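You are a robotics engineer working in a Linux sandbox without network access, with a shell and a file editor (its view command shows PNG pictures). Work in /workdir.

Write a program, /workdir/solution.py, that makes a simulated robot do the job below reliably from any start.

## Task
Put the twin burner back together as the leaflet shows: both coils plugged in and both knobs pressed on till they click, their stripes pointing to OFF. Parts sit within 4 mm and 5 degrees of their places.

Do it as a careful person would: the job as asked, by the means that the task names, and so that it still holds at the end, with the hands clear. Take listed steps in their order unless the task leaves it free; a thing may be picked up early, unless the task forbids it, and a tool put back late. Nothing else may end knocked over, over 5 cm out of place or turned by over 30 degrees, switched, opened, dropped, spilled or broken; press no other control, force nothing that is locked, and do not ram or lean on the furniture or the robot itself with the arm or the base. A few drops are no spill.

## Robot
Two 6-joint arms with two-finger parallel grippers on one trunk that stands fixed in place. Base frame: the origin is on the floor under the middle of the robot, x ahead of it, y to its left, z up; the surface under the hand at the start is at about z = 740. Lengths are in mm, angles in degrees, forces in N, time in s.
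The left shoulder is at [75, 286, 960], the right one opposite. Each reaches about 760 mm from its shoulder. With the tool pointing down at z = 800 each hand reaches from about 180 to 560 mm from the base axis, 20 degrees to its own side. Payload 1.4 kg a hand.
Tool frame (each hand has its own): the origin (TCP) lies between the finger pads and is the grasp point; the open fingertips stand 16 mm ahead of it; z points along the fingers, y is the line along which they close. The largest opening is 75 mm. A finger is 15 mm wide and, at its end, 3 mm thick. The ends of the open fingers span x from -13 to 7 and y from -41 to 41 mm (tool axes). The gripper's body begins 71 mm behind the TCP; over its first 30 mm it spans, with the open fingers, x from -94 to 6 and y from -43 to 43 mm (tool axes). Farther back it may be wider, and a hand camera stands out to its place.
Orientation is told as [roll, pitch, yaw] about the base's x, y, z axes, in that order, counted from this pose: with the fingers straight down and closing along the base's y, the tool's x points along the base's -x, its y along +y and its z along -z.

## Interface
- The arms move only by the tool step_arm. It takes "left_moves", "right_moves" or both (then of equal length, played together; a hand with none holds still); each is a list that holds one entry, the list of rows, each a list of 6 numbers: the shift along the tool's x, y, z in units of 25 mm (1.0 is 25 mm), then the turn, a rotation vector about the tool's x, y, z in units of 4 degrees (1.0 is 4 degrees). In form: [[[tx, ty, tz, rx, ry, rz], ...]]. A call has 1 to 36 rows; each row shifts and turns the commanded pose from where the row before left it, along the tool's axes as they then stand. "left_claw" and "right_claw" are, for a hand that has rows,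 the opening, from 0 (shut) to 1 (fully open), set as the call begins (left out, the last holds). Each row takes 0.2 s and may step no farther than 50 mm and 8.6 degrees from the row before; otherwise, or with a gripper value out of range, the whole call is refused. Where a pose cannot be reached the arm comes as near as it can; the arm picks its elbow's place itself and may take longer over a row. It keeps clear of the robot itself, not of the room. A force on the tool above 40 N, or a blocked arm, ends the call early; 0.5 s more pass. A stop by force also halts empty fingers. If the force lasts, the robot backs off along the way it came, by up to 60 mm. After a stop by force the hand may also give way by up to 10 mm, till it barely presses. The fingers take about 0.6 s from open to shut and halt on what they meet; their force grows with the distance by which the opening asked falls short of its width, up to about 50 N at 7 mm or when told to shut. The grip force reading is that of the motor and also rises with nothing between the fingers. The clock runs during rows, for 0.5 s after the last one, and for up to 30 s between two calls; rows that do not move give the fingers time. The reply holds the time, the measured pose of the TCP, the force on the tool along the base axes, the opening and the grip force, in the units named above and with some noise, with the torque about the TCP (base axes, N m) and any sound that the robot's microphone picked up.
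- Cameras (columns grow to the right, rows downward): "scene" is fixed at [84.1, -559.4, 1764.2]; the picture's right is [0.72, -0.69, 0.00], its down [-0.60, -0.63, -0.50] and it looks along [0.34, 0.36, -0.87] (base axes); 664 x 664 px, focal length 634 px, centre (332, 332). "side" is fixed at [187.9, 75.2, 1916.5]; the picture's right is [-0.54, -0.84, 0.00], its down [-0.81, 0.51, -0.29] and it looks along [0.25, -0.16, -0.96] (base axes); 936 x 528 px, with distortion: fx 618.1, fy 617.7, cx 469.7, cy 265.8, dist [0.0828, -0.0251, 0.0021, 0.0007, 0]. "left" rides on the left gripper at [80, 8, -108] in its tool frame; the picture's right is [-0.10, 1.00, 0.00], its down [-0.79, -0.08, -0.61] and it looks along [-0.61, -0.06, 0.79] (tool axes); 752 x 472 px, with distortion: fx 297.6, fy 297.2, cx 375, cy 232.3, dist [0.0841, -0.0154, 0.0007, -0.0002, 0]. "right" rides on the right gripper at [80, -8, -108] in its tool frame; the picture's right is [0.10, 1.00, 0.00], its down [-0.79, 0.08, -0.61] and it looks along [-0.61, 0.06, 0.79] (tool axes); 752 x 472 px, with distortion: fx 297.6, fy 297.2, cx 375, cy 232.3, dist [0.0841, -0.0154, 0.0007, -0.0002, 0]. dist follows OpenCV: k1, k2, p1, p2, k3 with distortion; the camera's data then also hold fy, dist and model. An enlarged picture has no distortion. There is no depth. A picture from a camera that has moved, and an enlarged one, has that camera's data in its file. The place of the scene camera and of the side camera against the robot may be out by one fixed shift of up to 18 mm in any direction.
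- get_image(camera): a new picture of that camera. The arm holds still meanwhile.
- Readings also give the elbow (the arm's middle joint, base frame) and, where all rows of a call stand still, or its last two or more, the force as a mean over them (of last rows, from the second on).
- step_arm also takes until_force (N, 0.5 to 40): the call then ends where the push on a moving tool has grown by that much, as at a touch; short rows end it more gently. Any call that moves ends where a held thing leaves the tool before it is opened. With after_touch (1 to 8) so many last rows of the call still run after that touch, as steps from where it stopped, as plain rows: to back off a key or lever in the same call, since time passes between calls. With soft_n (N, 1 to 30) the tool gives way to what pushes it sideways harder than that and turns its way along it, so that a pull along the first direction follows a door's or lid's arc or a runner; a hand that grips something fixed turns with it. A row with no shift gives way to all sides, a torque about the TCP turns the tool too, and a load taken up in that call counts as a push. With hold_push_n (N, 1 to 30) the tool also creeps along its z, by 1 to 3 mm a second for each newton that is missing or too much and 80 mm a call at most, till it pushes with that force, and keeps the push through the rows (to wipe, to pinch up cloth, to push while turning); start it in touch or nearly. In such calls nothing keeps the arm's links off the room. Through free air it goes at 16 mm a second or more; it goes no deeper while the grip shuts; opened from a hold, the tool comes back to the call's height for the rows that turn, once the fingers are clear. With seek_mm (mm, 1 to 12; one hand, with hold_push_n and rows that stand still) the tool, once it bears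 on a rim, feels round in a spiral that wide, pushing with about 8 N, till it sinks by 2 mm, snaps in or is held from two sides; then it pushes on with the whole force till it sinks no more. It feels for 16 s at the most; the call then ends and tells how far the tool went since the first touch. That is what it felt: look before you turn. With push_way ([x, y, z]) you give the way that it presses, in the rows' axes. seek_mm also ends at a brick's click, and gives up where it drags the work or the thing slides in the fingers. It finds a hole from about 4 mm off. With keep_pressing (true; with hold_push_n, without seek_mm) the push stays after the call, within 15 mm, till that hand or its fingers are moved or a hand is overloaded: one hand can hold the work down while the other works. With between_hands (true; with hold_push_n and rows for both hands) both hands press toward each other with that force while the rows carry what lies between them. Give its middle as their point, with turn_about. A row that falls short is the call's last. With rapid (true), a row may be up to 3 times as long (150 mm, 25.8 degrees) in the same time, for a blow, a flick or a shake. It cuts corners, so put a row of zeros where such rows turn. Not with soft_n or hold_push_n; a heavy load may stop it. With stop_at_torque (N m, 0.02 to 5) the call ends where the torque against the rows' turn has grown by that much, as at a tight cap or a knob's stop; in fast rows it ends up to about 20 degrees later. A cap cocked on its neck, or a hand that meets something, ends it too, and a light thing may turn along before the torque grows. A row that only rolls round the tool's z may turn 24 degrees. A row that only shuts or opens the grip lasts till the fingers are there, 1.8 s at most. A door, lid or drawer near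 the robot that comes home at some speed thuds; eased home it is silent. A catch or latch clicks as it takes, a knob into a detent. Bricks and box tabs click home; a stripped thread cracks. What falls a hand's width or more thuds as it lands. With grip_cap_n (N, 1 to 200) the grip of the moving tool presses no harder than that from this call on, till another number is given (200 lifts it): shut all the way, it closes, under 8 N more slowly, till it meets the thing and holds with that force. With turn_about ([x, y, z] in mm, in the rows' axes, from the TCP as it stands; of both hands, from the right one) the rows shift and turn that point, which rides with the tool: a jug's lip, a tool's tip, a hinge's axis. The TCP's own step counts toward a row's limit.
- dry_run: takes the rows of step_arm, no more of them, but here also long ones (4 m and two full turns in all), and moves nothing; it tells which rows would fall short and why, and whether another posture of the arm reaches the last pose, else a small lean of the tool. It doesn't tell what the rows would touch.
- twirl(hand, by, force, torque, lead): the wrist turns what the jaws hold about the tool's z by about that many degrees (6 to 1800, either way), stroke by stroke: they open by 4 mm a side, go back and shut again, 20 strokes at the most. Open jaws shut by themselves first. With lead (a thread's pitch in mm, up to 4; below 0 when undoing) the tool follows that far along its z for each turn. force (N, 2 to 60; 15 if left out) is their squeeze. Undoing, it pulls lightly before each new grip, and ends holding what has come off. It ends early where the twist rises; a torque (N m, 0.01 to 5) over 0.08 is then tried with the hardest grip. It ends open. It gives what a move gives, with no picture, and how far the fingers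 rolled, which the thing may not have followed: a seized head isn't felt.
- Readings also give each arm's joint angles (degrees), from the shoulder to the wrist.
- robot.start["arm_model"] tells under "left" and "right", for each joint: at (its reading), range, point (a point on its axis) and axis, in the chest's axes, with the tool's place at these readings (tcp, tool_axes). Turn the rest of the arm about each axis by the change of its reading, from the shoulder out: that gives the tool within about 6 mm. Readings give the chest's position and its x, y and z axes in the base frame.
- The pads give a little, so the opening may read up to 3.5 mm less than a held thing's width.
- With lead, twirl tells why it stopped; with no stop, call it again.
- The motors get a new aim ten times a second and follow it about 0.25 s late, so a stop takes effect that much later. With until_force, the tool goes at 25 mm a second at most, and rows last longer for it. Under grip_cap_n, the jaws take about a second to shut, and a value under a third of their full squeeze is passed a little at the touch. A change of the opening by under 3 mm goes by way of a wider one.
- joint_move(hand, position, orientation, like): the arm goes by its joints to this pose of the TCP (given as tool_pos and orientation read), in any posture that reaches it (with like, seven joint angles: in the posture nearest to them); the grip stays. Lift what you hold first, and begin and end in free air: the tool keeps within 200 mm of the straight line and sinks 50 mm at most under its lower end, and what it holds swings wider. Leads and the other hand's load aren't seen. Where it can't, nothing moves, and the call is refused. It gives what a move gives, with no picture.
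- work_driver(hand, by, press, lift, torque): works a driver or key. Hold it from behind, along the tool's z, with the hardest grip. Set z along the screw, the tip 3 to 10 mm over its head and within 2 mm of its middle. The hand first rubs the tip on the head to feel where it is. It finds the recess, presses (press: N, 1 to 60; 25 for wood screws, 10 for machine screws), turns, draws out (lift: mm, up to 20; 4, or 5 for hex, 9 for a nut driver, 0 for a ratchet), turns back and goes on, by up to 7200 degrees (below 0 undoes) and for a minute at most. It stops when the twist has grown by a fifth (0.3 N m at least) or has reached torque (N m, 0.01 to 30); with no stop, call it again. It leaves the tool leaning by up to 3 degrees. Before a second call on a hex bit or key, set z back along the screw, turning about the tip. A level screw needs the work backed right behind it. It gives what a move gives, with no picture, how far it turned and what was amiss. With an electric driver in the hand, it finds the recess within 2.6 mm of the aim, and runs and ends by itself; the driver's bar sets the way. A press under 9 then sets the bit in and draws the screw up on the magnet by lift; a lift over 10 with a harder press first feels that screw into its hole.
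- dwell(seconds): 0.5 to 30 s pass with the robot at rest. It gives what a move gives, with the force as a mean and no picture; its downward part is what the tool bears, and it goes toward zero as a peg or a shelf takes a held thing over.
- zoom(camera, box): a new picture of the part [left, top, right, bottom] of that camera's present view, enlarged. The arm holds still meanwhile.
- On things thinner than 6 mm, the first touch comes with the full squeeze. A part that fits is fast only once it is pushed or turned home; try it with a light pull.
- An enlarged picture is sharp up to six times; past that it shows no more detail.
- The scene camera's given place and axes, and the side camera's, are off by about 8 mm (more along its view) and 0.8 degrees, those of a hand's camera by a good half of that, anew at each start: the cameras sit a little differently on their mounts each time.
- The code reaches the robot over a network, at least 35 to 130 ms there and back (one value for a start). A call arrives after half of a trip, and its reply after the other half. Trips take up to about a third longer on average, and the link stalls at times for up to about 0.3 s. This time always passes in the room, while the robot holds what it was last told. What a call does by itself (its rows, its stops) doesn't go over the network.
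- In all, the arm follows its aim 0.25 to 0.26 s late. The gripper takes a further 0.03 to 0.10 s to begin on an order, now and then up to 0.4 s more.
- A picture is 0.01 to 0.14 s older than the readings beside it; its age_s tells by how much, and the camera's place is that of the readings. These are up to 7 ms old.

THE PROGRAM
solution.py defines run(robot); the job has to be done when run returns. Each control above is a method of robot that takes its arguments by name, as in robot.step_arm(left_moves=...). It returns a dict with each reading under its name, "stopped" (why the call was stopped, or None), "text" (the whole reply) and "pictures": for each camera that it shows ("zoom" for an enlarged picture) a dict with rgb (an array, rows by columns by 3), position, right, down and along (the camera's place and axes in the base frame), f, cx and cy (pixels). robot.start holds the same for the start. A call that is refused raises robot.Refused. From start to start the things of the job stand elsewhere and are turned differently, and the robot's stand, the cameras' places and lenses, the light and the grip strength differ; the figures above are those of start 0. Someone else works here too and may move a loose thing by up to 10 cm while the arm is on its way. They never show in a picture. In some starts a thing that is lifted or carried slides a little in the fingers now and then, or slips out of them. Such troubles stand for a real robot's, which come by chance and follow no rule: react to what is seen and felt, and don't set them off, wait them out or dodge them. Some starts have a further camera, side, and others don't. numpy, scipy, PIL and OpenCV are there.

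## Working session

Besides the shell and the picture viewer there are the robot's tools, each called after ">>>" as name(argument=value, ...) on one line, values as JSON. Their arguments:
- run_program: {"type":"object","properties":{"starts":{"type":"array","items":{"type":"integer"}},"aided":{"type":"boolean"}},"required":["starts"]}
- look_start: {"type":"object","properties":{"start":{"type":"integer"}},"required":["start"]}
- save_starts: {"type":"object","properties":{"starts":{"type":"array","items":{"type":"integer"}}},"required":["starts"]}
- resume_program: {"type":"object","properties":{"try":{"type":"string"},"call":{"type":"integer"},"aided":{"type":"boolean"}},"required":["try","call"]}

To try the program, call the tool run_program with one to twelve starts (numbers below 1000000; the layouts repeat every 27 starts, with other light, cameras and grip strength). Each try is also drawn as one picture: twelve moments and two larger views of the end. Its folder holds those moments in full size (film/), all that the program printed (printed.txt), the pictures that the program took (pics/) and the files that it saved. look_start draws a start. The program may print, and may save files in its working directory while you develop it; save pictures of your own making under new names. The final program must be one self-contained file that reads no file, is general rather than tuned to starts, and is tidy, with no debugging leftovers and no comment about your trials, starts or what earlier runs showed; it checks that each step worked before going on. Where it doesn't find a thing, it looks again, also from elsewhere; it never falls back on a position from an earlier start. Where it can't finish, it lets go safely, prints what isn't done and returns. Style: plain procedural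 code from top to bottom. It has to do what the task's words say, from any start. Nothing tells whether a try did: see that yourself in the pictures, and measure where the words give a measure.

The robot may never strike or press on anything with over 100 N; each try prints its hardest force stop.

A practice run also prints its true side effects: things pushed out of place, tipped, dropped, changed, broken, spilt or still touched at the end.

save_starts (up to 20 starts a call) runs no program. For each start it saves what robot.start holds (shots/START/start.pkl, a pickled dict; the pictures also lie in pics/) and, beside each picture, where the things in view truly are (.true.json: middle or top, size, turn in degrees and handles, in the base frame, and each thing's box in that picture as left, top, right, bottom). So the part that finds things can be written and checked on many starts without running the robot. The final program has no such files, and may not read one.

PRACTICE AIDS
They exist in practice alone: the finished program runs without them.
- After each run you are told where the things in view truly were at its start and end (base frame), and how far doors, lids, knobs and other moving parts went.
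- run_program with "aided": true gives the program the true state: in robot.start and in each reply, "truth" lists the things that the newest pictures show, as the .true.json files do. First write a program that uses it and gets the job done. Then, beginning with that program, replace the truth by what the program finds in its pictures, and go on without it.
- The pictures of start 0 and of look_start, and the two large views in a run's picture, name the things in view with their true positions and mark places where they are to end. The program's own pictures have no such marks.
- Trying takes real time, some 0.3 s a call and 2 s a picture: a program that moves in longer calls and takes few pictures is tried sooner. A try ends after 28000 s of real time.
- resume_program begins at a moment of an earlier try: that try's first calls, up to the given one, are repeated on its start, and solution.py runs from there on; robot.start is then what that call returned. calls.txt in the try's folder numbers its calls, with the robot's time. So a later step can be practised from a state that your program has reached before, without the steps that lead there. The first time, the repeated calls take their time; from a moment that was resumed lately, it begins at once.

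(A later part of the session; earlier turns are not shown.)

```bash
cd /workdir/dev; cat p1_core.py p2_see.py
```

```text
"""Puts the twin burner together: drip bowls, trim rings, coils, knobs.

Things are found and measured by fitting their edges in the hand cameras' pictures.
Poses are 4 x 4 matrices in the robot's base frame, in mm.
"""
import itertools

import cv2
import numpy as np

TABLE, BOARD, DECK = 740.0, 748.0, 797.5
HANDS = ('left', 'right')


class Failure(Exception):
    """A step did not work."""


# ---------------------------------------------------------------- geometry

def unit(v):
    v = np.asarray(v, float)
    return v / (np.linalg.norm(v, axis=-1, keepdims=True) + 1e-12)


def frame(R=np.eye(3), p=(0, 0, 0)):
    T = np.eye(4)
    T[:3, :3], T[:3, 3] = R, p
    return T


def inverse(T):
    return frame(T[:3, :3].T, -T[:3, :3].T @ T[:3, 3])


def apply(T, P):
    return np.asarray(P, float) @ T[:3, :3].T + T[:3, 3]


def turn(v):
    return cv2.Rodrigues(np.array(v, float))[0]


def turn_vector(R):
    v = np.array([R[2, 1] - R[1, 2], R[0, 2] - R[2, 0], R[1, 0] - R[0, 1]]) / 2
    sin, cos = np.linalg.norm(v), (np.trace(R) - 1) / 2
    return v * np.arctan2(sin, cos) / max(sin, 1e-12) if cos > -0.9 else cv2.Rodrigues(R)[0].ravel()


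def squared_up(columns):
    u, _, vt = np.linalg.svd(np.array(columns, float).T)
    return u @ vt


def spin(yaw):
    return turn([0, 0, np.radians(yaw)])


def pointing(yaw, lean=0.0, roll=0.0):
    """Tool axes: fingers down, then leaning away from the hand's camera, which looks along yaw."""
    return spin(yaw) @ turn([0, -np.radians(lean), 0]) @ turn([np.radians(roll), 0, 0]) @ np.diag([-1.0, 1.0, -1.0])


def yaw_of(T):
    return np.degrees(np.arctan2(T[1, 0], T[0, 0]))


def tilt_of(T):
    return np.degrees(np.arccos(np.clip(T[2, 2], -1, 1)))


def wrap(angle):
    return (angle + 180) % 360 - 180


def shifted(T, by):
    return frame(T[:3, :3], T[:3, 3] + by)


def nudged(T, x, pivot):
    R = turn(np.radians(x[3:6]))
    return frame(R, pivot - R @ pivot + x[:3]) @ T


def gap(A, B):
    """Shift (mm) and turn (degrees) that lead from pose A to pose B."""
    return np.r_[B[:3, 3] - A[:3, 3], np.degrees(turn_vector(B[:3, :3] @ A[:3, :3].T))]


def between(A, B, share):
    return nudged(A, gap(A, B) * share, A[:3, 3])


def least_squares(residuals, x, rounds=6):
    """Gauss-Newton steps in which residuals far over 2 count less."""
    for _ in range(rounds):
        r = residuals(x)
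        J = np.stack([(residuals(x + 0.01 * d) - r) / 0.01 for d in np.eye(len(x))], 1)
        w = 1 / np.sqrt(1 + (r / 2) ** 2)
        x = x - np.linalg.solve(J.T @ (J * w[:, None]), J.T @ (w * r))
    return x


# ---------------------------------------------------------------- the arms

JOINTS = [0, 1, 3, 4, 5, 6]
SLACK = np.radians([0.4, 0.55, 0.5, 1.05, 0.95, 0.78])     # how far friction lets each unloaded joint trail its aim
STIFFNESS = np.array([80, 80, 80, 11, 11, 11.0])           # N m per radian
STRAIGHT = np.radians(18)                                  # the elbow's reading with the arm stretched out
LEAST_STEP = np.radians(0.3)                               # a joint that breaks loose goes at least so far
WEIGHT = dict(bowl=1.6, ring=1.0, coil=2.9, knob=0.1)


def read_pose(reply, hand):
    roll, pitch, yaw = reply[hand + '_orientation']
    return frame(pointing(yaw, -pitch, roll), reply[hand + '_tool_pos'])


def camera_pose(picture):
    return frame(squared_up([picture['right'], picture['down'], picture['along']]), picture['position'])


def make_arm(robot, hand):
    model, picture = robot.start['arm_model'][hand], robot.start['pictures'][hand]
    chest = np.array(robot.start['chest position'], float)
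    mount = inverse(read_pose(robot.start, hand)) @ camera_pose(picture)
    arm = dict(robot=robot, hand=hand, side=1 if hand == 'left' else -1,
               at=np.radians(model['at'])[JOINTS], range=np.radians(model['range'])[JOINTS],
               points=np.array(model['point'])[JOINTS] + chest, axes=unit(model['axis'])[JOINTS],
               tool=frame(squared_up(model['tool_axes']), model['tcp'] + chest),
               offset=np.zeros(6), sag=np.zeros(6),
               told_mount=mount, seen_mount=mount, mount=mount, lens=make_lens(picture), learnt=np.zeros((2, 6)),
               aim_known=True, load=None, snapped=False)
    arm['range'][2, 0] = STRAIGHT
    take_readings(arm, robot.start)
    arm['aim'] = arm['q']
    return arm


def make_arms(robot):
    arms = [make_arm(robot, hand) for hand in HANDS]
    arms[0]['other'], arms[1]['other'] = arms[1], arms[0]
    return arms


def chain(arm, q):
    """The tool's pose and the joints' axes and points at these angles."""
    R, p, axes, points = np.eye(3), np.zeros(3), [], []
    for axis, point, angle in zip(arm['axes'], arm['points'], q - arm['at']):
        axes.append(R @ axis)
        points.append(R @ point + p)
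        R = R @ turn(axis * angle)
        p = points[-1] - R @ point
    return frame(R, p) @ arm['tool'], np.array(axes), np.array(points)


def torques(axes, points, weight, place, borne_by=6):
    lever = (place - points) / 1000
    return weight * (lever[:, 0] * axes[:, 1] - lever[:, 1] * axes[:, 0]) * (np.arange(6) < borne_by)


def own_torques(T, axes, points):
    """What the arm's own weight puts on each joint."""
    return torques(axes, points, 13, points[2], 2) + torques(axes, points, 10, points[3], 3) + torques(axes, points, 10, apply(T, [-44, 0, -110]))


def true_chain(arm, q):
    """The same as the arm truly stands: each joint is off by a fixed angle and sags under its load."""
    return chain(arm, q + arm['offset'] + arm['sag'] * own_torques(*chain(arm, q)))


def leads(arm, q):
    """How far each joint's aim must lie from it to turn it down (first row) or up, against friction and the load."""
    T, axes, points = chain(arm, q)
    load = torques(axes, points, WEIGHT[arm['load']], apply(T, arm['held'][:3, 3])) if arm['load'] else 0
    friction = SLACK + 0.15 * np.abs(own_torques(T, axes, points) + load) / STIFFNESS
    return np.array([-friction, friction]) - load / STIFFNESS + arm['learnt']


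def tool_pose(arm, q=None):
    return true_chain(arm, arm['q'] if q is None else q)[0]


def jacobian(axes, points, at):
    return np.vstack([np.cross(axes, at - points).T, np.degrees(axes.T)])


def solve(arm, goal, q, kinematics=true_chain):
    """Joint readings near q that put the tool at the goal, or as near as it gets, and how far they miss it."""
    weight, low, high = np.array([1, 1, 1, 3, 3, 3.0]), np.minimum(arm['range'][:, 0], q), np.maximum(arm['range'][:, 1], q)
    for _ in range(25):
        T, axes, points = kinematics(arm, q)
        error = gap(T, goal) * weight
        if np.abs(error).max() < 0.01:
            break
        J = jacobian(axes, points, T[:3, 3]) * weight[:, None]
        step = np.linalg.solve(J.T @ J + 9 * np.eye(6), J.T @ error)
        J = J * ~((q <= low) & (step < 0) | (q >= high) & (step > 0))
        step = np.linalg.solve(J.T @ J + 9 * np.eye(6), J.T @ error)
        q = np.clip(q + step * min(1, 0.5 / (np.abs(step).max() + 1e-9)), low, high)
    return q, np.abs(error).max()


def bearing(arm, p):
    d = np.asarray(p)[:2] - arm['points'][0, :2]
    return np.degrees(np.arctan2(d[1], d[0]))


def distance(arm, p):
    return np.linalg.norm(np.asarray(p)[:2] - arm['points'][0, :2])


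def posture(arm, goal, margin=5.0):
    """Joint readings for a tool pose, or None if it lies out of easy reach."""
    home, q, wrist = arm['tool'], arm['at'].copy(), apply(goal, [-44, 0, -150])
    if np.hypot(distance(arm, wrist), wrist[2] - arm['points'][1, 2]) > 630:
        return None
    swing = wrap(bearing(arm, apply(goal, [-44, 0, -200])) - bearing(arm, apply(home, [-44, 0, -200])))
    twist = wrap(np.degrees(np.arctan2(-goal[0, 1], goal[1, 1]) - np.arctan2(-home[0, 1], home[1, 1])) - swing)
    q[[0, 5]] += np.radians([swing, twist]) * np.sign(arm['axes'][[0, 5], 2])
    q[5] = np.radians(wrap(np.degrees(q[5])))
    q, miss = solve(arm, goal, np.clip(q, *arm['range'].T))
    room = np.degrees(np.minimum(q - arm['range'][:, 0], arm['range'][:, 1] - q))
    return q if miss < 0.3 and room.min() > margin and room[2] > margin + 5 else None


def take_readings(arm, reply):
    """Joint angles that agree with both the joints' readings and the finer reading of the tool's pose."""
    hand = arm['hand']
    q = np.radians(reply[hand + '_joint angles'])[JOINTS]
    T, axes, points = chain(arm, q)
    J = jacobian(axes, points, T[:3, 3])
    arm['q'] = q + np.linalg.solve(J.T @ J + 700 * np.eye(6), J.T @ gap(T, read_pose(reply, hand)))
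    arm['width'], arm['reply'] = reply[hand + '_width'], reply
    arm['snapped'] |= any(sound in str(reply.get('heard')) for sound in ('snap', 'click'))


def rows_between(A, B):
    size = gap(A, B)
    count = int(max(np.linalg.norm(size[:3]) / 48, np.linalg.norm(size[3:]) / 8.3)) + 1
    poses = [between(A, B, k / count) for k in range(count + 1)]
    steps = [inverse(a) @ b for a, b in zip(poses, poses[1:])]
    return [np.r_[T[:3, 3] / 25, np.degrees(turn_vector(T[:3, :3])) / 4].tolist() for T in steps]


def send(arm, rows, opening=None, **options):
    if opening is not None:
        options[arm['hand'] + '_claw'] = float(np.clip(opening / 75, 0, 1))
    reply = arm['robot'].step_arm(**{arm['hand'] + '_moves': [rows]}, **options)
    for each in (arm, arm['other']):
        take_readings(each, reply)
        if 'commanded pose is now the measured' in reply['text']:
            each['aim'], each['aim_known'] = each['q'], 'force' not in reply['stopped']
    if 'out of reach' in reply['text']:
        arm['aim'], arm['aim_known'], reply['stopped'] = arm['q'], False, 'out of reach'
    return reply


def aim_at(arm, aim, **options):
    rows, arm['aim'] = rows_between(chain(arm, arm['aim'])[0], chain(arm, aim)[0]), aim
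    return send(arm, rows + [[0.0] * 6] * 2, **options)


def relax(arm):
    """Takes away whatever push the arm exerts."""
    return aim_at(arm, arm['q'] + leads(arm, arm['q']).mean(0))


def checked(reply):
    if reply['stopped']:
        raise Failure('a move was cut short: %s' % reply['stopped'])
    return reply


def reset_aim(arm):
    """In free air: makes the present pose the commanded one."""
    hand, reply = arm['hand'], arm['reply']
    arm['aim'], arm['aim_known'] = arm['q'], True
    take_readings(arm, arm['robot'].joint_move(hand=hand, position=reply[hand + '_tool_pos'], orientation=reply[hand + '_orientation'],
                                               like=reply[hand + '_joint angles']))


def play(arm, path, still=2, opening=None, free=True, **options):
    """Runs through a list of joint readings, aiming ahead of each joint by what friction holds it back."""
    before = at = arm['q']
    rows, way = [], np.zeros(6, int)
    for q in path:
        moves = np.abs(q - at) > np.radians(0.08)
        way = np.where(moves, q > at, way)
        aim = np.where(moves, q + leads(arm, q)[way, range(6)], arm['aim'])
        aim = np.clip(aim, arm['range'][:, 0] + 0.005, arm['range'][:, 1] - 0.005)
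        rows += rows_between(chain(arm, arm['aim'])[0], chain(arm, aim)[0])
        arm['aim'], at = aim, np.where(moves, q, at)
    rows += [[0.0] * 6] * still
    for k in range(0, len(rows), 36):
        reply = send(arm, rows[k:k + 36], opening if k == 0 else None, **options)
        if reply['stopped']:
            return reply
    if np.linalg.norm(gap(tool_pose(arm), tool_pose(arm, at))[:3]) > 30:
        return dict(relax(arm), stopped='the hand was held back')
    if free:
        learn_lead(arm, before, at, way)
    return reply


def learn_lead(arm, before, wanted, way):
    trail, lead, learnt = arm['aim'] - arm['q'], leads(arm, arm['q']), arm['learnt']
    learnt += 0.7 * (trail - np.clip(trail, lead[0] - 2 * LEAST_STEP, lead[1] + 2 * LEAST_STEP))
    for j, surprise in enumerate(trail - leads(arm, arm['q'])[way, range(6)]):
        slow = LEAST_STEP * 0.9 < abs(wanted[j] - before[j]) < np.radians(8)
        if slow and (abs(arm['q'][j] - before[j]) > np.radians(0.1) or (surprise > 0) == way[j]):
            learnt[:, j] += 0.2 * surprise
            learnt[way[j], j] += 0.35 * surprise
    np.clip(learnt, -np.radians(1.2), np.radians(1.2), out=learnt)


def eased(count):
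    s = np.arange(1, count + 1) / count
    return (s + s * s * (3 - 2 * s) * 2) / 3


def glide(arm, goal, step=12.0, **options):
    """Moves the tool in a straight line."""
    start, q, path = tool_pose(arm), arm['q'], []
    size = gap(start, goal)
    for share in eased(int(max(np.linalg.norm(size[:3]) / step, np.linalg.norm(size[3:]) / 4)) + 1):
        q = solve(arm, between(start, goal, share), q)[0]
        path.append(q)
    return play(arm, path, **options)


def swing(arm, q_goal, floor=0.0, **options):
    """Moves by the joints, with the tool's height changing evenly and not under the floor."""
    q_start, path = arm['q'], []
    z_start, z_goal = tool_pose(arm)[2, 3], tool_pose(arm, q_goal)[2, 3]
    poses = [tool_pose(arm, q_start + (q_goal - q_start) * s) for s in np.linspace(0, 1, 7)]
    steps = np.array([gap(a, b) for a, b in zip(poses, poses[1:])])
    count = int(max(np.linalg.norm(steps[:, :3], axis=1).sum() / 33, np.linalg.norm(steps[:, 3:], axis=1).sum() / 6)) + 2
    for share in eased(count)[:-1]:
        q = q_start + (q_goal - q_start) * share
        T = tool_pose(arm, q)
        T[2, 3] = max(z_start + (z_goal - z_start) * share, floor)
        path.append(solve(arm, T, q)[0])
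    return play(arm, path + [q_goal], **options)


def miss_of(arm, goal, point, weight):
    return gap(tool_pose(arm) @ frame(p=point), goal @ frame(p=point)) * weight


def settle(arm, goal, point, weight, within, tries, free=True):
    """Brings a point of the tool to its goal by steps of the few joints that serve best."""
    for _ in range(tries):
        error = miss_of(arm, goal, point, weight)
        if np.linalg.norm(error) < within:
            break
        T, axes, points = true_chain(arm, arm['q'])
        J = jacobian(axes, points, apply(T, point)) * np.array(weight)[:, None]
        best, least = None, 0.9 * error @ error
        for used in map(np.array, itertools.product((0, 1), repeat=6)):
            step = np.linalg.solve((J * used).T @ (J * used) + 100 * np.eye(6), (J * used).T @ error)
            step = used * np.sign(step) * np.maximum(np.abs(step), LEAST_STEP)
            cost = np.sum((error - J @ step) ** 2) + np.sum((J * used * np.radians(0.1)) ** 2)
            if cost < least:
                best, least = step, cost
        if best is None:
            break
        checked(play(arm, [arm['q'] + best], free=free))


def set_opening(arm, opening, rows=4, **options):
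    return send(arm, [[0.0] * 6] * rows, opening, **options)


# ---------------------------------------------------------------- pictures

def make_lens(picture):
    return dict(f=np.array([picture['f'], picture.get('fy', picture['f'])]), dist=picture.get('dist'),
                centre=np.array([picture['cx'], picture['cy']]) - 0.5, size=picture['rgb'].shape[1::-1])
< truncated lines 380-512 >
...  return (X[:, :2] / X[:, 2:] * np.linalg.norm(eye)).astype(np.float32)


def clear_of(E, solids, eye, margin=0.4):
    """Those edges that are seen beside the solids, not before or behind them."""
    u = flattened(E[:, :3], eye)
    keep = np.ones(len(E), bool)
    for solid in solids:
        hull = cv2.convexHull(flattened(solid, eye))[:, 0]
        out = unit(np.roll(hull, -1, 0) - hull) @ [[0, -1], [1, 0]]
        keep &= np.max(np.sum((u[:, None] - hull) * out, 2), 1) > margin
    return E[keep]


def outline(solid, eye, kind, count):
    flat = flattened(solid, eye)
    order = cv2.convexHull(flat, returnPoints=False)[:, 0]
    after = np.roll(order, -1)
    length = np.linalg.norm(flat[after] - flat[order], axis=1)
    way = (np.arange(count) + 0.5) / count * length.sum()
    k = np.searchsorted(np.cumsum(length), way)
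    along = solid[after[k]] - solid[order[k]]
    P = solid[after[k]] - along * ((np.cumsum(length)[k] - way) / length[k])[:, None]
    side = unit(np.cross(along, P - eye))
    return edges(P, unit(along), side * np.sign(np.sum(side * (P - solid.mean(0)), 1))[:, None], kind)


def finger_edges(width):
    z = [15.3, 10, 2, -6, -14, -22, -30]
    outer = np.c_[[4, 3.7, 3.85, 3.65, 5.6, 6.5, 6.7], [2.84, 3.97, 5.27, 6.83, 7.2, 9.5, 12.75], z]
    inner = np.c_[[-9, -13.8, -20.4, -27.5, -34.6, -41.3, -48.5], [0.1, 0.1, 0.05, 0.5, 1, 1.4, 2], z]
    tip = np.array([[4, 0.5, 16], [4, 1.9, 16]])
    E = []
    for s in (1, -1):
        for line, side in ((outer, [0, s, 0]), (inner, [0, -s, 0]), (tip, UP)):
            line = (line + [0, width / 2, 0]) * [1, s, 1]
            E += [segment(a, b, side, BRIGHT, 6) for a, b in zip(line, line[1:])]
    return np.vstack(E)


# The burner's frame: on the deck, midway between the wells, x towards the terminal blocks and OFF.
# The parts' frames: in the middle of their undersides, x towards the prongs or the stripe.
BASE = dict(well_y=100.8, well_r=69.3, stem_x=-88.6, stem_y=31.3, stem_r=2.95, stem_h=13.0, block_x=99.2, block_d=21.4,
            block_w=22.0, block_h=21.7, hole_y=12.0, hole_z=15.5, hole_w=2.9, hole_h=2.7, near=-121.0, far=122.3, end=195.0)
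BOWL = dict(r=77.5, rim_z=22.0, h=23.0, lip=66.4, lip_z=21.9, hole=19.9, hole_z=1.3)
RING = dict(r=86.0, shoulder=6.0, top_r=82.9, h=8.0, inner=67.9)
COIL = dict(r0=33.2, pitch=11.75, tube=3.7, z=11.2, hub_r=13.0, hub_h=13.6, leg_r=80.5, leg_h=6.9, leg_w=1.25,
            plate_x0=86.0, plate_x1=96.0, plate_w=15.6, plate_h=10.5, lead_y=12.0, lead_z=7.3, lead_r=3.0, prong_r=1.5, tip=112.0)
KNOB = dict(r=17.0, rim=7.0, top_r=15.6, skirt=8.8, long=16.1, thick=5.9, h=22.2, round=1.7, stripe0=1.9, stripe1=14.6, stripe_w=1.55)


def block_edges(side):
    d = BASE
    x, y, w, h = d['block_x'], side * d['well_y'], d['block_w'], d['block_h']
    E = [segment([x + depth, y - w + 1, h], [x + depth, y + w - 1, h], UP, ANY, 12) for depth in (0, d['block_d'])]
    for s in (1, -1):
        E.append(segment([x, y + s * w, 2], [x, y + s * w, h - 1], [0, s, 0], ANY, 6))
        E.append(segment([x + 1, y + s * w, h], [x + d['block_d'] - 1, y + s * w, h], [0, s, 0], ANY, 6))
        hole = np.array([x, y + s * d['hole_y'], d['hole_z']])
        for out, along, size in ((np.array([0, 1, 0]), UP, d['hole_w']), (UP, np.array([0, 1, 0]), d['hole_h'])):
            E += [segment(hole + k * size * out - 1.8 * along, hole + k * size * out + 1.8 * along, k * out, BRIGHT, 3) for k in (1, -1)]
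    return np.vstack(E)


def stem_edges(side, eye, count=6):
    foot = np.array([BASE['stem_x'], side * BASE['stem_y'], 0])
    return rod(foot + 1.5 * UP, foot + 10 * UP, BASE['stem_r'], eye, PALE, count)


def deck_edges(eye):
    near, far, end, E = BASE['near'] + 3, BASE['far'] - 3, BASE['end'] - 3, []
    for a, b, out in (([near, -185], [near, 185], [-1, 0, 0]), ([far, -70], [far, 70], [1, 0, 0]),
                      ([-115, end], [115, end], [0, 1, 0]), ([-115, -end], [115, -end], [0, -1, 0])):
        if (eye - np.r_[a, 0]) @ out < -8:
            sides = rod(np.r_[a, -3], np.r_[b, -3], 3, eye, PALE, 30)
            E.append(sides[sides[:, 6:9] @ (out + UP) > 0] * [1, 1, 1, 1, 1, 1, -1, -1, -1, 1])
    return np.vstack(E)


def base_edges(eye, wells=(1, -1), stems=(1, -1)):
    return np.vstack([deck_edges(eye), block_edges(1), block_edges(-1)] + [stem_edges(s, eye) for s in stems]
                     + [circle([0, s * BASE['well_y'], 0], BASE['well_r'], 1, BRIGHT) for s in wells])


def bowl_edges(eye, kind=VIVID):
    d = BOWL
    return np.vstack([circle(UP * d['rim_z'], d['r'], 1, kind), circle(UP * d['lip_z'], d['lip'], 1, ANY, 24),
                      circle(UP * d['hole_z'], d['hole'], -1, kind, 36)])


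def ring_edges(eye, kind=VIVID):
    d = RING
    return np.vstack([circle(UP * d['h'], d['top_r'], 1, kind), circle(UP * d['h'], d['inner'], -1, kind)])


def laid_ring_edges(eye):
    """A ring on the deck is a dark shape on white."""
    rim = circle(UP * RING['shoulder'], RING['r'], 1, BRIGHT, 96)
    rim[np.sum(rim[:, 6:9] * (eye - rim[:, :3]), 1) > 0, 2] = 0
    return np.vstack([rim, circle(UP * RING['shoulder'], RING['inner'] + 0.6, -1, ANY, 48)])


def hole_edges(eye):
    return circle(UP * BOWL['hole_z'], BOWL['hole'], -1, ANY, 48)


def coil_solids():
    d = COIL
    return [drum((d['hub_r'], 0), (d['hub_r'], d['hub_h'])), brick((d['plate_x0'], d['plate_x1']), (d['plate_w'], -d['plate_w']), (4, d['plate_h']))]


def coil_marks(eye, kind):
    """The edges that tell how a coil is turned: its legs and its plug."""
    d, E = COIL, []
    for along in rays(6)[1::2]:
        for across in (np.cross(UP, along), np.cross(along, UP)):
            top = UP * d['leg_h'] + across * d['leg_w']
            E += [segment(top + a * along, top + b * along, across, kind, 3) for a, b in ((17, 26), (73, d['leg_r'] - 1))]
    x0, x1, w, h = d['plate_x0'], d['plate_x1'], d['plate_w'], d['plate_h']
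    E += [segment([x, -8, h], [x, 8, h], [s, 0, 0], kind, 6) for x, s in ((x0, -1), (x1, 1))]
    for s in (1, -1):
        lead = np.array([0, s * d['lead_y'], d['lead_z']])
        E.append(segment([x0, s * w, h], [x1, s * w, h], [0, s, 0], kind, 4))
        E.append(rod(lead + [77, 0, 0], lead + [x0 - 2, 0, 0], d['lead_r'], eye, kind, 3))
        prong = rod(lead + [x1 + 1, 0, 0], lead + [d['tip'] - 4, 0, 0], d['prong_r'], eye, kind, 4)
        E.append(clear_of(prong, coil_solids()[1:], eye))
    return np.vstack(E)


def coil_edges(eye, kind=VIVID):
    d = COIL
    angle = np.radians(np.arange(28, 1050, 7.5))
    out = np.c_[np.cos(angle), np.sin(angle), 0 * angle]
    radius = d['r0'] + d['pitch'] * angle[:, None] / 2 / np.pi
    spiral = edges(out * radius + UP * d['z'], np.cross(UP, out) + out * d['pitch'] / 2 / np.pi / radius, 0, kind)
    outer, inner = np.split(tube(spiral, d['tube'], eye, kind), 2)
    if outer[0, 6:9] @ out[0] < 0:
        outer, inner = inner, outer
    apart = d['pitch'] * np.sum(outer[:, 6:9] * out, 1) > 2 * d['tube'] + 1.5
    return np.vstack([outer[apart | (angle > angle[-1] - 2 * np.pi)], inner[apart | (angle < angle[0] + 2 * np.pi)],
                      circle(UP * d['hub_h'], d['hub_r'], 1, kind, 24), coil_marks(eye, kind)])


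def knob_solids():
    d = KNOB
    long, thick, h, r = d['long'], d['thick'], d['h'], d['round']
    fin = [brick((a, -a), (b, -b), (d['skirt'], top)) for a, b, top in ((long, thick - r, h - r), (long - r, thick, h - r), (long - r, thick - r, h))]
    return [drum((d['r'], 0), (d['r'], d['rim']), (d['top_r'], d['skirt'])), np.vstack(fin)]


def stripe_edges():
    a, b, w, h = KNOB['stripe0'], KNOB['stripe1'], KNOB['stripe_w'], KNOB['h']
    return np.vstack([segment([a, s * w, h], [b, s * w, h], [0, -s, 0], PALE, 8) for s in (1, -1)]
                     + [segment([x, -w * 0.8, h], [x, w * 0.8, h], [s, 0, 0], PALE, 3) for x, s in ((a, 1), (b, -1))])


def knob_edges(eye, kind=VIVID):
    """On coloured ground a knob is a dark shape; over the white deck its walls mirror the light and stand out from its top."""
    d, (skirt, fin) = KNOB, knob_solids()
    dark = BRIGHT if kind == VIVID else ANY
    E = [clear_of(outline(skirt, eye, dark, 64), [fin], eye), clear_of(outline(fin, eye, dark, 56), [skirt], eye), stripe_edges()]
    if kind != VIVID:
        rim = circle(UP * d['rim'], d['r'], 1, BRIGHT, 64)
        E.append(rim[np.sum(rim[:, 6:8] * unit(eye - rim[:, :3])[:, :2], 1) > 0.2])
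        for s in (1, -1):
            if s * unit(eye)[0] > 0.3:
                E += [segment([s * (d['long'] - 1), y, 11], [s * (d['long'] - 1), y, 19], [0, y, 0], ANY, 5) for y in (-5.6, 5.6)]
                E.append(segment([s * d['long'], -4, d['skirt']], [s * d['long'], 4, d['skirt']], UP, ANY, 5))
    return np.vstack(E)


EDGES = dict(bowl=bowl_edges, ring=ring_edges, coil=coil_edges, knob=knob_edges)


# ---------------------------------------------------------------- fitting models to pictures

def edge_pixels(view, T, E):
    P = apply(T, E[:, :3])
    u = project(view, P)
    along = unit(project(view, P + 0.1 * E[:, 3:6] @ T[:3, :3].T) - u)
    normal = np.c_[-along[:, 1], along[:, 0]]
    side = project(view, P + 0.1 * E[:, 6:9] @ T[:3, :3].T) - u
    return u, normal * np.where(np.sum(normal * side, 1) < 0, -1, 1)[:, None]


def edge_candidates(view, u, normal, kind, reach):
    """For each model edge: how far off the three best picture edges lie across it, and their strength."""
    steps = np.arange(-int(reach) - 3, int(reach) + 4)
    at = u[:, None] + steps[None, :, None] * normal[:, None]
    profile = sum(sample(view['rgb'], at + k * normal[:, None, ::-1] * [-1, 1]) for k in (-1.5, 0, 1.5)) / 3
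    rise = lambda p: (p[:, 2:] - p[:, :-2]) / 2
    layers = shades(profile)
    slope = np.choose(kind[:, None].astype(int), [np.sqrt(np.mean(rise(profile) ** 2, 2))] + [rise(layer) for layer in layers])
    free = is_free(view, at)
    a, b, c = slope[:, :-2], slope[:, 1:-1], slope[:, 2:]
    strength = b / np.where(kind[:, None] == VIVID, 1.3, np.sqrt(0.1 + layers[0][:, 2:-2] / 120))
    strength *= (b > a) & (b >= c) & (strength > 1.5) & free[:, :-4] & free[:, 4:]
    offset = steps[2:-2] + 0.5 * (a - c) / np.minimum(a - 2 * b + c, -1e-6)
    offset += (kind[:, None] == VIVID) * 0.6 * np.log((layers[0][:, 4:] + 20) / (layers[0][:, :-4] + 20))    # blur spreads the brighter side's colour
    best = np.argsort(-strength, 1)[:, :3]
    strength = np.take_along_axis(strength, best, 1)
    strength[strength < 0.25 * strength[:, :1]] = 0
    return np.where(strength > 0, np.take_along_axis(offset, best, 1), 1e3), strength


def fit(model, views, guess, spread, reaches=(12, 6, 3), pivot=(0, 0, 0), start=None):
    """Refines a pose, known within spread (mm and degrees), till the model's edges lie on the pictures' edges."""
    pivot, prior = apply(guess, pivot), np.diag(1 / np.square(np.array(spread, float)))
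    x = np.zeros(6) if start is None else gap(frame(guess[:3, :3], pivot), frame(start[:3, :3], apply(start @ inverse(guess), pivot)))
    for reach in reaches:
        T, found = nudged(guess, x, pivot), []
        for view in views:
            E = model(apply(inverse(T), view['pose'][:3, 3]))
            E = E[is_free(view, project(view, apply(T, E[:, :3])))]
            if len(E):
                u, normal = edge_pixels(view, T, E)
                J = [np.sum(normal * (project(view, apply(nudged(guess, x + d, pivot), E[:, :3])) - u), 1) for d in 0.01 * np.eye(6)]
                found.append((np.stack(J, 1) / 0.01, *edge_candidates(view, u, normal, E[:, 9], reach)))
        if not found:
            return dict(pose=T, share=0.0, count=0, info=prior)
        J, offsets, strength = (np.vstack(part) for part in zip(*found))
        step, rows = np.zeros(6), range(len(J))
        for scale in np.geomspace(max(reach * 0.6, 1), max(reach * 0.2, 0.7), 8):
            weight = np.minimum(strength / 8, 1) / (1 + ((offsets - (J @ step)[:, None]) / scale) ** 2) ** 2
            offset, weight = offsets[rows, weight.argmax(1)], weight.max(1) / (4 * scale ** 2)
            info = J.T @ (J * weight[:, None]) + prior
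            step = np.linalg.solve(info, J.T @ (weight * offset) - prior @ x)
        x = x + step
    hit = np.abs(offset - J @ step) < max(1.2, reach * 0.4)
    return dict(pose=nudged(guess, x, pivot), share=hit.mean(), count=int(hit.sum()), info=info)


def slope_maps(rgb, free, blur):
    """For each kind of edge and 16 directions: how well each pixel shows such an edge."""
    most, least, vivid = shades(rgb)
    inside = cv2.erode(free, np.ones((3, 3), np.uint8), iterations=int(blur) + 1)
    maps = {}
    for kind, layer in ((BRIGHT, 9.2 * most ** 0.6), (PALE, 9.2 * least ** 0.6), (VIVID, vivid)):
        layer = cv2.GaussianBlur(layer, (0, 0), blur)
        gx, gy = (cv2.Sobel(layer, cv2.CV_32F, 1 - k, k) * inside * blur / 3.2 for k in (0, 1))
        size = np.hypot(gx, gy) + 1e-3
        for k, (x, y, _) in enumerate(rays(16)[:8].astype(np.float32)):
            cos = (gx * x + gy * y) / size
            maps[kind, k] = cos * cos * cos * size / (size + 18)
            maps[kind, k + 8] = -maps[kind, k]
    for k in range(8):
        maps[ANY, k] = maps[ANY, k + 8] = np.maximum(np.abs(maps[BRIGHT, k]), np.abs(maps[PALE, k])) - 0.15 * inside
    return maps


def match(maps, u, normal, kind, span):
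    """The mean support for edges at pixels u under every shift of up to span (columns, rows)."""
    height, width = maps[ANY, 0].shape
    score = np.zeros((2 * span[1] + 1, 2 * span[0] + 1), np.float32)
    way = np.round(np.arctan2(normal[:, 1], normal[:, 0]) * 8 / np.pi).astype(int) % 16
    for (x, y), k, w in zip(np.round(u).astype(int) - span, kind.astype(int), way):
        part = maps[k, w][max(y, 0):max(y + len(score), 0), max(x, 0):max(x + score.shape[1], 0)]
        score[max(-y, 0):max(-y, 0) + part.shape[0], max(-x, 0):max(-x, 0) + part.shape[1]] += part
    return score / max(len(u), 1)


def peaks(score, count, apart):
    score, found = score.copy(), []
    for _ in range(count):
        _, value, _, at = cv2.minMaxLoc(score)
        found.append((value, np.array(at) - np.array(score.shape[::-1]) // 2))
        cv2.circle(score, at, int(apart), -1, -1)
    return found


def snap(model, view, guesses, span, count=1, blur=2.0, maps=None, apart=10):
    """Slides guessed poses across the picture by up to span mm; gives the best (score, pose) pairs."""
    maps, found = maps or slope_maps(view['rgb'], view['free'], blur), []
    eye = view['pose'][:3, 3]
    for T in guesses:
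        E = model(apply(inverse(T), eye))
        u, normal = edge_pixels(view, T, E)
        scale = apply(inverse(view['pose']), T[:3, 3])[2] / view['f']
        for value, at in peaks(match(maps, u, normal, E[:, 9], np.minimum(span / scale, 400).astype(int)), count, apart):
            found.append((value, shifted(T, view['pose'][:3, :2] @ (at * scale))))
    return sorted(found, key=lambda pair: -pair[0])[:count]
```

```bash
cd /workdir/dev; sed -n 1,145p p2_see.py; ps aux | grep shake | head
```

```text
# ---------------------------------------------------------------- pictures

def make_lens(picture):
    return dict(f=np.array([picture['f'], picture.get('fy', picture['f'])]), dist=picture.get('dist'),
                centre=np.array([picture['cx'], picture['cy']]) - 0.5, size=picture['rgb'].shape[1::-1])


def project(view, P):
    X = (np.asarray(P, float) - view['pose'][:3, 3]) @ view['pose'][:3, :3]
    u = X[..., :2] / np.maximum(X[..., 2:], 1e-3)
    if view['dist'] is not None:
        k1, k2, p1, p2, _ = view['dist']
        x, y = u[..., 0], u[..., 1]
        r2 = np.minimum(x * x + y * y, 3.0)
        k = 1 + r2 * (k1 + r2 * k2)
        u = np.stack([x * k + 2 * p1 * x * y + p2 * (r2 + 2 * x * x), y * k + p1 * (r2 + 2 * y * y) + 2 * p2 * x * y], -1)
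    return np.clip(u * view['f'] + view['centre'], -1e5, 1e5)


def sample(image, u, mode=cv2.INTER_LINEAR):
    return cv2.remap(image, u[..., 0].astype(np.float32), u[..., 1].astype(np.float32), mode)


def is_free(view, u):
    return sample(view['free'], u if u.ndim == 3 else u[:, None], cv2.INTER_NEAREST).reshape(u.shape[:-1]) > 0


def without(view, T, solids, margin=1.0):
    """The view with the places blanked that these convex solids hide."""
    hidden = np.zeros_like(view['free'])
    for solid in solids:
        P = apply(T, solid)
        depth = apply(inverse(view['pose']), P)[:, 2] - 10
        front, back = P[depth > 0], P[depth <= 0]
        share = depth[depth > 0, None] / (depth[depth > 0, None] - depth[depth <= 0])
        P = np.vstack([front, (front[:, None] + share[..., None] * (back - front[:, None])).reshape(-1, 3)])
        if len(P):
            cv2.fillConvexPoly(hidden, cv2.convexHull(project(view, P).astype(np.int32)), 1)
    pixels = int(margin * view['f'][0] / 140)
    return dict(view, free=view['free'] & (1 - cv2.dilate(hidden, np.ones((2 * pixels + 1,) * 2, np.uint8))))


def gripper_solids(width):
    tip = [[4, 0, 16], [4, 3, 16], [-9, 0, 16], [-9, 3, 16], [4, 7, -6], [7, 10, -22], [7, 0, -22], [-42, 0, -22]]
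    root = [[7, 10, -22], [7, 0, -22], [-42, 0, -22], [-85, 0, -58], [7, 0, -58], [7, 25, -52], [7, 25, -62], [-20, 25, -62]]
    body = list(itertools.product((7, -85), (-44, 44), (-61, -80)))
    return [np.add(part, [0, width / 2, 0]) * [1, side, 1] for part in (tip, root) for side in (1, -1)] + [body]


def make_view(arm, picture):
    q = solve(arm, camera_pose(picture) @ inverse(arm['told_mount']), arm['q'], chain)[0]
    tool = tool_pose(arm, q)
    view = dict(make_lens(picture), q=q, tool=tool, pose=tool @ arm['mount'],
                rgb=cv2.GaussianBlur(picture['rgb'].astype(np.float32), (0, 0), 0.7),
                free=np.ones(picture['rgb'].shape[:2], np.uint8))
    return without(view, tool, gripper_solids(arm['width']))


def look(arm):
    return make_view(arm, arm['robot'].get_image(camera=arm['hand'])['pictures'][arm['hand']])


def look_closely(arm, points):
    """An enlarged picture of the part of the view that holds these points."""
    size = np.array(arm['lens']['size'], float)
    u = np.clip(project(dict(arm['lens'], pose=tool_pose(arm) @ arm['mount']), points), 0, size)
    half = size * np.clip(np.max(np.ptp(u, axis=0) / size) / 2, 1 / 10, 0.49)
    middle = np.clip((u.min(0) + u.max(0)) / 2, half, size - half)
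    box = np.r_[middle - half, middle + half].astype(int).tolist()
    return make_view(arm, arm['robot'].zoom(camera=arm['hand'], box=box)['pictures']['zoom'])


def from_above(view, middle, half, mm=2.0):
    """The view redrawn as if the camera, where it stands, looked straight down on a level patch."""
    eye, size = view['pose'][:3, 3], (np.array(half[::-1]) * 2 / mm).astype(int)
    columns, rows = np.meshgrid(np.arange(size[0]) - size[0] / 2, np.arange(size[1]) - size[1] / 2)
    P = np.array(middle) - np.stack([rows * mm, columns * mm, 0 * rows], -1)
    u, X = project(view, P), apply(inverse(view['pose']), P)
    return dict(pose=frame(np.array([[0, -1, 0], [-1, 0, 0], [0, 0, -1]]), eye), f=np.full(2, (eye[2] - middle[2]) / mm), dist=None,
                centre=size / 2 + (np.array(middle) - eye)[1::-1] / mm, rgb=sample(view['rgb'], u),
                free=(is_free(view, u) & (X[..., 2] > 0.5 * np.linalg.norm(X, axis=-1))).astype(np.uint8))


# ---------------------------------------------------------------- edge models
# An edge is a row: point, direction, side, kind. Its kind tells what rises towards that side:
# anything either way, the brightest colour channel, the dimmest one, or the saturation.

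ANY, BRIGHT, PALE, VIVID = range(4)
UP = np.array([0.0, 0.0, 1.0])


def shades(rgb):
    most, least = np.maximum(np.maximum(rgb[..., 0], rgb[..., 1]), rgb[..., 2]), np.minimum(np.minimum(rgb[..., 0], rgb[..., 1]), rgb[..., 2])
    return most, least, 200 * (most - least) / (most + 20)


def edges(P, along, side, kind):
    return np.c_[P, np.broadcast_to(along, P.shape), np.broadcast_to(side, P.shape), np.full(len(P), kind)]


def rays(count):
    angle = np.arange(count) * 2 * np.pi / count
    return np.c_[np.cos(angle), np.sin(angle), np.zeros(count)]


def circle(centre, radius, sign, kind, count=72):
    out = rays(count)
    return edges(centre + radius * out, np.cross(UP, out), sign * out, kind)


def segment(a, b, side, kind, count):
    a, b = np.array(a, float), np.array(b, float)
    return edges(a + (b - a) * ((np.arange(count) + 0.5) / count)[:, None], unit(b - a), side, kind)


def tube(E, radius, eye, kind):
    """The two outlines of a dark tube around a line of edges."""
    across = unit(np.cross(E[:, 3:6], E[:, :3] - eye))
    return np.vstack([edges(E[:, :3] + s * radius * across, E[:, 3:6], s * across, kind) for s in (1, -1)])


def rod(a, b, radius, eye, kind, count):
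    return tube(segment(a, b, 0, kind, count), radius, eye, kind)


def drum(*profile):
    return np.vstack([rays(32) * radius + UP * height for radius, height in profile])


def brick(xs, ys, zs):
    return np.array(list(itertools.product(xs, ys, zs)), float)


def flattened(P, eye):
    ahead = unit(-eye)
    right = unit(np.cross(ahead, [0.31, 0.95, 0.02]))
    X = (P - eye) @ np.array([right, np.cross(ahead, right), ahead]).T
    return (X[:, :2] / X[:, 2:] * np.linalg.norm(eye)).astype(np.float32)


def clear_of(E, solids, eye, margin=0.4):
    """Those edges that are seen beside the solids, not before or behind them."""
    u = flattened(E[:, :3], eye)
agent     7146  0.0  0.0   4320  2668 ?        S    06:24   0:00 grep shake
```

```bash
cd /workdir/dev; cat p3_cal.py p4_find.py
```

```text
# ---------------------------------------------------------------- learning where the cameras and the arms truly are

LOOSE = (30, 30, 30, 5, 5, 5)
CALIBRATION_POSES = [(-55, 60, 190, -25, 0), (-70, -20, 130, -5, -4), (60, 130, 140, -125, -4), (-60, 240, 150, -30, -4), (-70, 90, 125, -40, 25),
                     (170, 190, 130, -105, 0), (-10, 110, 160, -70, -4), (-50, 130, 180, 5, 0), (0, 200, 170, -85, 0)]


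def viewpoint(arm, target, away, twist=0.0, lean=-15, off=20.0):
    """The most upright posture from which the camera sees the target, off degrees from the fingers' way."""
    for lean in range(lean, 50, 4):
        R = pointing(bearing(arm, target) + twist * arm['side'], lean)
        ray = R @ [-np.sin(np.radians(off)), 0, np.cos(np.radians(off))]
        T = frame(R, np.array(target) - ray * away - R @ arm['mount'][:3, 3])
        q = posture(arm, T) if T[0, 3] > 190 and T[2, 3] > 850 else None
        if q is not None:
            return q
    return None


def parking(arm):
    return frame(pointing(20 * arm['side']), [290, 400 * arm['side'], 960])


def park(arm):
    swing(arm, posture(arm, parking(arm)), still=0)


def measure_mount(arm, views):
    """Finds the camera's true place on the hand from the outline of the open fingers."""
    rgb = np.max([view['rgb'] for view in views], 0)
    view = dict(arm['lens'], pose=arm['told_mount'], rgb=255 * (rgb / 255) ** 0.55, free=np.ones(rgb.shape[:2], np.uint8))
    model, eye = (lambda _: finger_edges(75)), arm['told_mount'][:3, 3]
    guesses = [frame(p=arm['told_mount'][:3, 2] * depth) for depth in range(-14, 15, 2)]
    found = fit(model, [view], np.eye(4), (6, 6, 6, 0.4, 0.4, 0.4), (4, 3, 2, 2), eye, snap(model, view, guesses, 9, blur=1.2)[0][1])
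    if found['share'] > 0.6:
        arm['mount'] = arm['seen_mount'] = inverse(found['pose']) @ arm['told_mount']
    return found['share'] > 0.6


def discover_base(view):
    """Finds the burner, by its two wells, in a view whose pose is only roughly known."""
    middle = np.array([380.0, 0, DECK])
    well = lambda _: circle([0, 0, 0], BASE['well_r'], 1, BRIGHT)
    wells = []
    for _, T in snap(well, from_above(view, middle, (330, 450)), [frame(p=middle + dz * UP) for dz in (-25, 0, 25)], 450, 12, 2.5):
        found = fit(well, [view], T, (20, 20, 20, 2, 2, 0.01), (8, 5, 3))
        if found['share'] > 0.4 and all(np.linalg.norm(found['pose'][:2, 3] - other[:2]) > 40 for other in wells):
            wells.append(found['pose'][:3, 3])
    fits = [fit(base_edges, [view], frame(spin(np.degrees(np.arctan2(b[0] - a[0], a[1] - b[1]))), (a + b) / 2), LOOSE, (12, 8, 5, 3, 2))
            for a, b in itertools.permutations(wells, 2) if abs(np.linalg.norm(a - b) - 2 * BASE['well_y']) < 30]
    return max(fits, key=lambda found: found['share'], default=dict(share=0.0))


def sight_base(view, guess):
    found = dict(share=0.0)
    if guess is not None:
        guesses = [nudged(guess, [0, 0, dz, 0, 0, yaw], guess[:3, 3]) for dz in (-12, 0, 12) for yaw in (-4, 0, 4)]
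        start = snap(base_edges, from_above(view, guess[:3, 3], (230, 290)), guesses, 60)[0][1]
        found = fit(base_edges, [view], start, LOOSE, (12, 8, 5, 3, 2))
    return found if found['share'] > 0.7 else discover_base(view)


def fit_arms(arms, sightings, base):
    """Sets the joints' offsets and sags so that all sightings of the burner agree; gives the burner's pose."""
    prior = np.r_[[2.5, 2.5, 2.5, 2.5, 2.5, 4], [0.15, 0.2, 0.6], [0.5] * 3, [0.25] * 3]

    def residuals(x):
        for arm, own in zip(arms, x[3:].reshape(len(arms), -1)):
            arm['offset'], arm['sag'] = np.radians(own[:6]), np.radians(np.r_[0, own[6:9] + [0.05, 0.2, 0.6], 0, 0])
            arm['mount'] = nudged(arm['seen_mount'], own[9:], np.zeros(3))
        pose = frame(spin(x[2]), [x[0], x[1], DECK])
        return np.concatenate([weight @ gap(pose, tool_pose(arm, q) @ arm['mount'] @ seen) for arm, q, seen, weight in sightings]
                              + [x[3:] / np.tile(prior, len(arms))])

    x = least_squares(residuals, np.r_[base[:2, 3], yaw_of(base), np.zeros(len(prior) * len(arms))], 5)
    residuals(x)
    return frame(spin(x[2]), [x[0], x[1], DECK])


def calibrate(cell):
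    """Each hand looks at the burner from several sides; that shows where it stands and how each arm errs."""
    arms, sightings, base = cell['arms'], [], None
    for arm in arms:
        park(arm)
    for arm in arms:
        views, count, knows_mount = [], 0, False
        for x, y, z, yaw, lean in CALIBRATION_POSES:
            middle = np.array([350, 0, DECK]) if base is None else base[:3, 3]
            place = middle + [x, y * arm['side'], z]
            postures = (posture(arm, frame(pointing(yaw * arm['side'], lean + more), place)) for more in range(0, 20, 4))
            q = next((q for q in postures if q is not None), None)
            if q is None or (count >= 6 and knows_mount):
                continue
            swing(arm, q, still=3, opening=75)
            views.append(look(arm))
            found = sight_base(views[-1], base)
            if found['share'] > 0.6:
                doubt = 4 * np.linalg.inv(found['info']) + np.diag(np.square([0.7, 0.7, 0.7, 0.15, 0.15, 0.15]))
                sightings.append((arm, views[-1]['q'], inverse(views[-1]['pose']) @ found['pose'], np.linalg.inv(np.linalg.cholesky(doubt))))
                count += 1
            knows_mount = measure_mount(arm, views) or knows_mount
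            if sightings:
                base = fit_arms(arms, sightings, found['pose'] if base is None else base)
        park(arm)
        if count < 3 or not knows_mount:
            raise Failure('the %s hand did not see the burner well enough' % arm['hand'])
    cell['base'] = base


# ---------------------------------------------------------------- finding the parts

RADIUS = dict(bowl=78.0, ring=86.0, coil=100.0, knob=17.0)
HEIGHT = dict(bowl=23.0, ring=8.0, coil=15.0, knob=22.0)
LYING = dict(bowl=(15, 15, 6, 3, 3, 0.01), ring=(15, 15, 6, 3, 3, 0.01), coil=(15, 15, 5, 2, 2, 10), knob=(10, 10, 6, 12, 12, 20))
LOOKOUTS = dict(bowl=[(290, 380), (540, 380), (580, 90), (330, 120)], ring=[(540, 380), (290, 380), (580, 90), (330, 120)],
                coil=[(580, 110), (540, 380), (330, 120), (290, 380)], knob=[(600, 20), (540, 330), (330, 330), (330, 120), (560, 150)])


def surround(kind, pose, margin):
    return apply(pose, drum((RADIUS[kind] + margin, 0), (RADIUS[kind] + margin, HEIGHT[kind])))


def base_solids():
    return [brick((BASE['near'], BASE['far']), (-BASE['end'], BASE['end']), (TABLE - DECK, 0))] + [
        brick((BASE['block_x'], BASE['far']), side * BASE['well_y'] + np.array([-1, 1]) * BASE['block_w'], (0, BASE['block_h'])) for side in (1, -1)]


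def round_spots(view, kind, middle, half, level=BOARD):
    """Places on a patch of the table that look like a bowl, a ring or a coil."""
    height = dict(bowl=BOWL['rim_z'], ring=RING['h'], coil=COIL['z'])[kind]
    circles = dict(bowl=[(BOWL['r'], 1)], ring=[(RING['top_r'], 1), (RING['inner'], -1)], coil=[(66, 1), (36, -1), (COIL['hub_r'], 1)])[kind]
    plan = from_above(view, np.r_[middle, level + height], half, 2.5)
    rough = lambda _: np.vstack([circle([0, 0, 0], radius, sign, VIVID, 48) for radius, sign in circles])
    found = snap(rough, plan, [frame(p=np.r_[middle, level + height])], max(half), 3, 2.0 if kind == 'coil' else 1.3, apart=20)
    return [T[:3, 3] - height * UP for score, T in found if score > dict(bowl=0.2, ring=0.2, coil=0.12)[kind]]


def dark_spots(view, middle, half, level=BOARD):
    """Places of dark patches of about a knob's size on coloured ground."""
    plan = from_above(view, np.r_[middle, level + 4], half, 2.0)
    bright, _, vivid = shades(plan['rgb'])
    around = cv2.morphologyEx(bright, cv2.MORPH_CLOSE, cv2.getStructuringElement(cv2.MORPH_ELLIPSE, (27, 27)))
    dark = ((bright < 0.62 * around) & (bright < 120) & (plan['free'] > 0)).astype(np.uint8)
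    dark = cv2.morphologyEx(cv2.morphologyEx(dark, cv2.MORPH_CLOSE, np.ones((3, 3), np.uint8)), cv2.MORPH_OPEN, np.ones((4, 4), np.uint8))
    count, labels, stats, _ = cv2.connectedComponentsWithStats(dark)
    spots = []
    for k in np.flatnonzero((stats[:, 4] > 100) & (stats[:, 4] < 900) & (stats[:, 2:4].max(1) < 50)):
        P = np.array(middle) - 2.0 * (np.argwhere(labels == k) - np.array(dark.shape) / 2)
        away = np.linalg.norm(P - view['pose'][:2, 3], axis=1)
        place = np.r_[P[away < away.min() + 34].mean(0), level]
        ground = sample(vivid, project(plan, place + 4 * UP + 30 * rays(24))[:, None])
        if np.percentile(ground, 70) > 40:
            spots.append((np.percentile(bright[labels == k] / (around[labels == k] + 1), 30), place))
    return [place for _, place in sorted(spots, key=lambda pair: pair[0])]


def coil_turn(view, pose, shade, reach):
    """A coil's spiral looks much the same at any turn; its legs and its plug tell how far it is turned from a pose."""
    def support(yaw):
        T = pose @ frame(spin(yaw))
        E = coil_marks(apply(inverse(T), view['pose'][:3, 3]), shade)
        offset, strength = edge_candidates(view, *edge_pixels(view, T, E), E[:, 9], reach)
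        return np.sum(np.max(np.minimum(strength / 8, 1) / (1 + (2 * offset / reach) ** 2) ** 2, 1)) * (1.2 if abs(yaw) < 2 else 1)
    return max(range(-30, 31), key=support)


def measure(view, kind, guess, spread, shade=VIVID, span=0, variants=None, pivot=None):
    """Fits a part near a guessed pose; with a span, it first slides the guess or its variants by up to so many mm."""
    model = lambda eye: EDGES[kind](eye, shade)
    pixels = view['f'][0] / np.linalg.norm(guess[:3, 3] - view['pose'][:3, 3])
    starts = [guess]
    if span:
        maps = slope_maps(view['rgb'], view['free'], np.clip((0.6 if kind == 'knob' else 1.0) * pixels, 1, 5))
        tried = [snap(model, view, [T], span, maps=maps)[0] for T in variants or starts]
        starts = [T for _, T in sorted(tried, key=lambda pair: -pair[0])[:12]]
    reaches = np.clip(np.array([3, 2, 1, 0.5]) * pixels, [5, 4, 3, 2], [30, 16, 8, 4])
    pivot = UP * HEIGHT[kind] / 2 if pivot is None else pivot
    best = dict(share=-1)
    for k, T in enumerate(starts):
        if k < 3 or 0.3 < best['share'] < 0.65:
            best = max(best, fit(model, [view], T, spread, reaches, pivot), key=lambda found: found['share'])
    yaw = coil_turn(view, best['pose'], shade, max(2, pixels)) if kind == 'coil' and best['share'] > 0.3 else 0
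    return best if abs(yaw) < 2 else fit(model, [view], best['pose'] @ frame(spin(yaw)), spread, reaches, pivot)


def is_good(found, kind):
    return found['share'] > dict(bowl=0.52, ring=0.44, coil=0.5, knob=0.5)[kind] and found['count'] > 42


def table_view(cell, view):
    """The view without the burner and what has been put on it."""
    return without(view, cell['base'], base_solids() + [surround(kind, pose, -10 * (kind == 'coil')) for (kind, _), pose in cell['done'].items()])


def on_burner(pose):
    return pose[2, 3] > BOARD + 22


def look_at_part(cell, arm, kind, pose, margin):
    """A close view of a loose part, and the kind of edge by which it stands out from its ground."""
    view = look_closely(arm, surround(kind, pose, margin))
    return (view, ANY) if on_burner(pose) else (table_view(cell, view), VIVID)


def identify(cell, arm, kind, place):
    """Looks closely at a place; gives the pose of the part that lies there, or None."""
    guess = frame(p=place)
    view, shade = look_at_part(cell, arm, kind, guess, 18)
    ray = (place - view['pose'][:3, 3]) / (view['pose'][2, 3] - place[2])
    if kind in ('bowl', 'ring'):
        variants = [shifted(guess, ray * lower) for lower in (-8, 0, 8, 16)]
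    else:
        variants = [frame(spin(yaw), place) for yaw in range(0, 360, 8 if kind == 'coil' else 15)]
    found = measure(view, kind, guess, LYING[kind], shade, 16, variants)
    look_alike = kind == 'knob' and found['share'] < 0.62
    return found['pose'] if is_good(found, kind) and not look_alike else None


def parts_in_view(cell, arm, kind):
    """Yields the loose parts of a kind that this hand sees, the nearest first."""
    view = table_view(cell, look(arm))
    patch = (470, 0), (340, 700)
    spots = dark_spots(view, *patch) if kind == 'knob' else round_spots(view, kind, *patch)
    cell['clutter'] = dark_spots(view, *patch)
    for place in sorted(spots[:4], key=lambda place: distance(arm, place)):
        pose = identify(cell, arm, kind, place)
        if pose is not None:
            yield pose


def search(cell, first, kind):
    """Yields loose parts of a kind: where one was seen last, then from one lookout after the other with either hand."""
    recent, cell['last seen'] = cell['last seen'], []
    for arm, place in recent:
        if go_and_view(cell, arm, place, 260):
            yield from filter(lambda pose: pose is not None, [identify(cell, arm, kind, place)])
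            yield from parts_in_view(cell, arm, kind)
    for x, y in LOOKOUTS[kind]:
        for arm in sorted(cell['arms'], key=lambda arm: arm is not first):
            if go_and_view(cell, arm, [x, y * arm['side'] + 0.7 * cell['base'][1, 3], BOARD], 350):
                yield from parts_in_view(cell, arm, kind)
```

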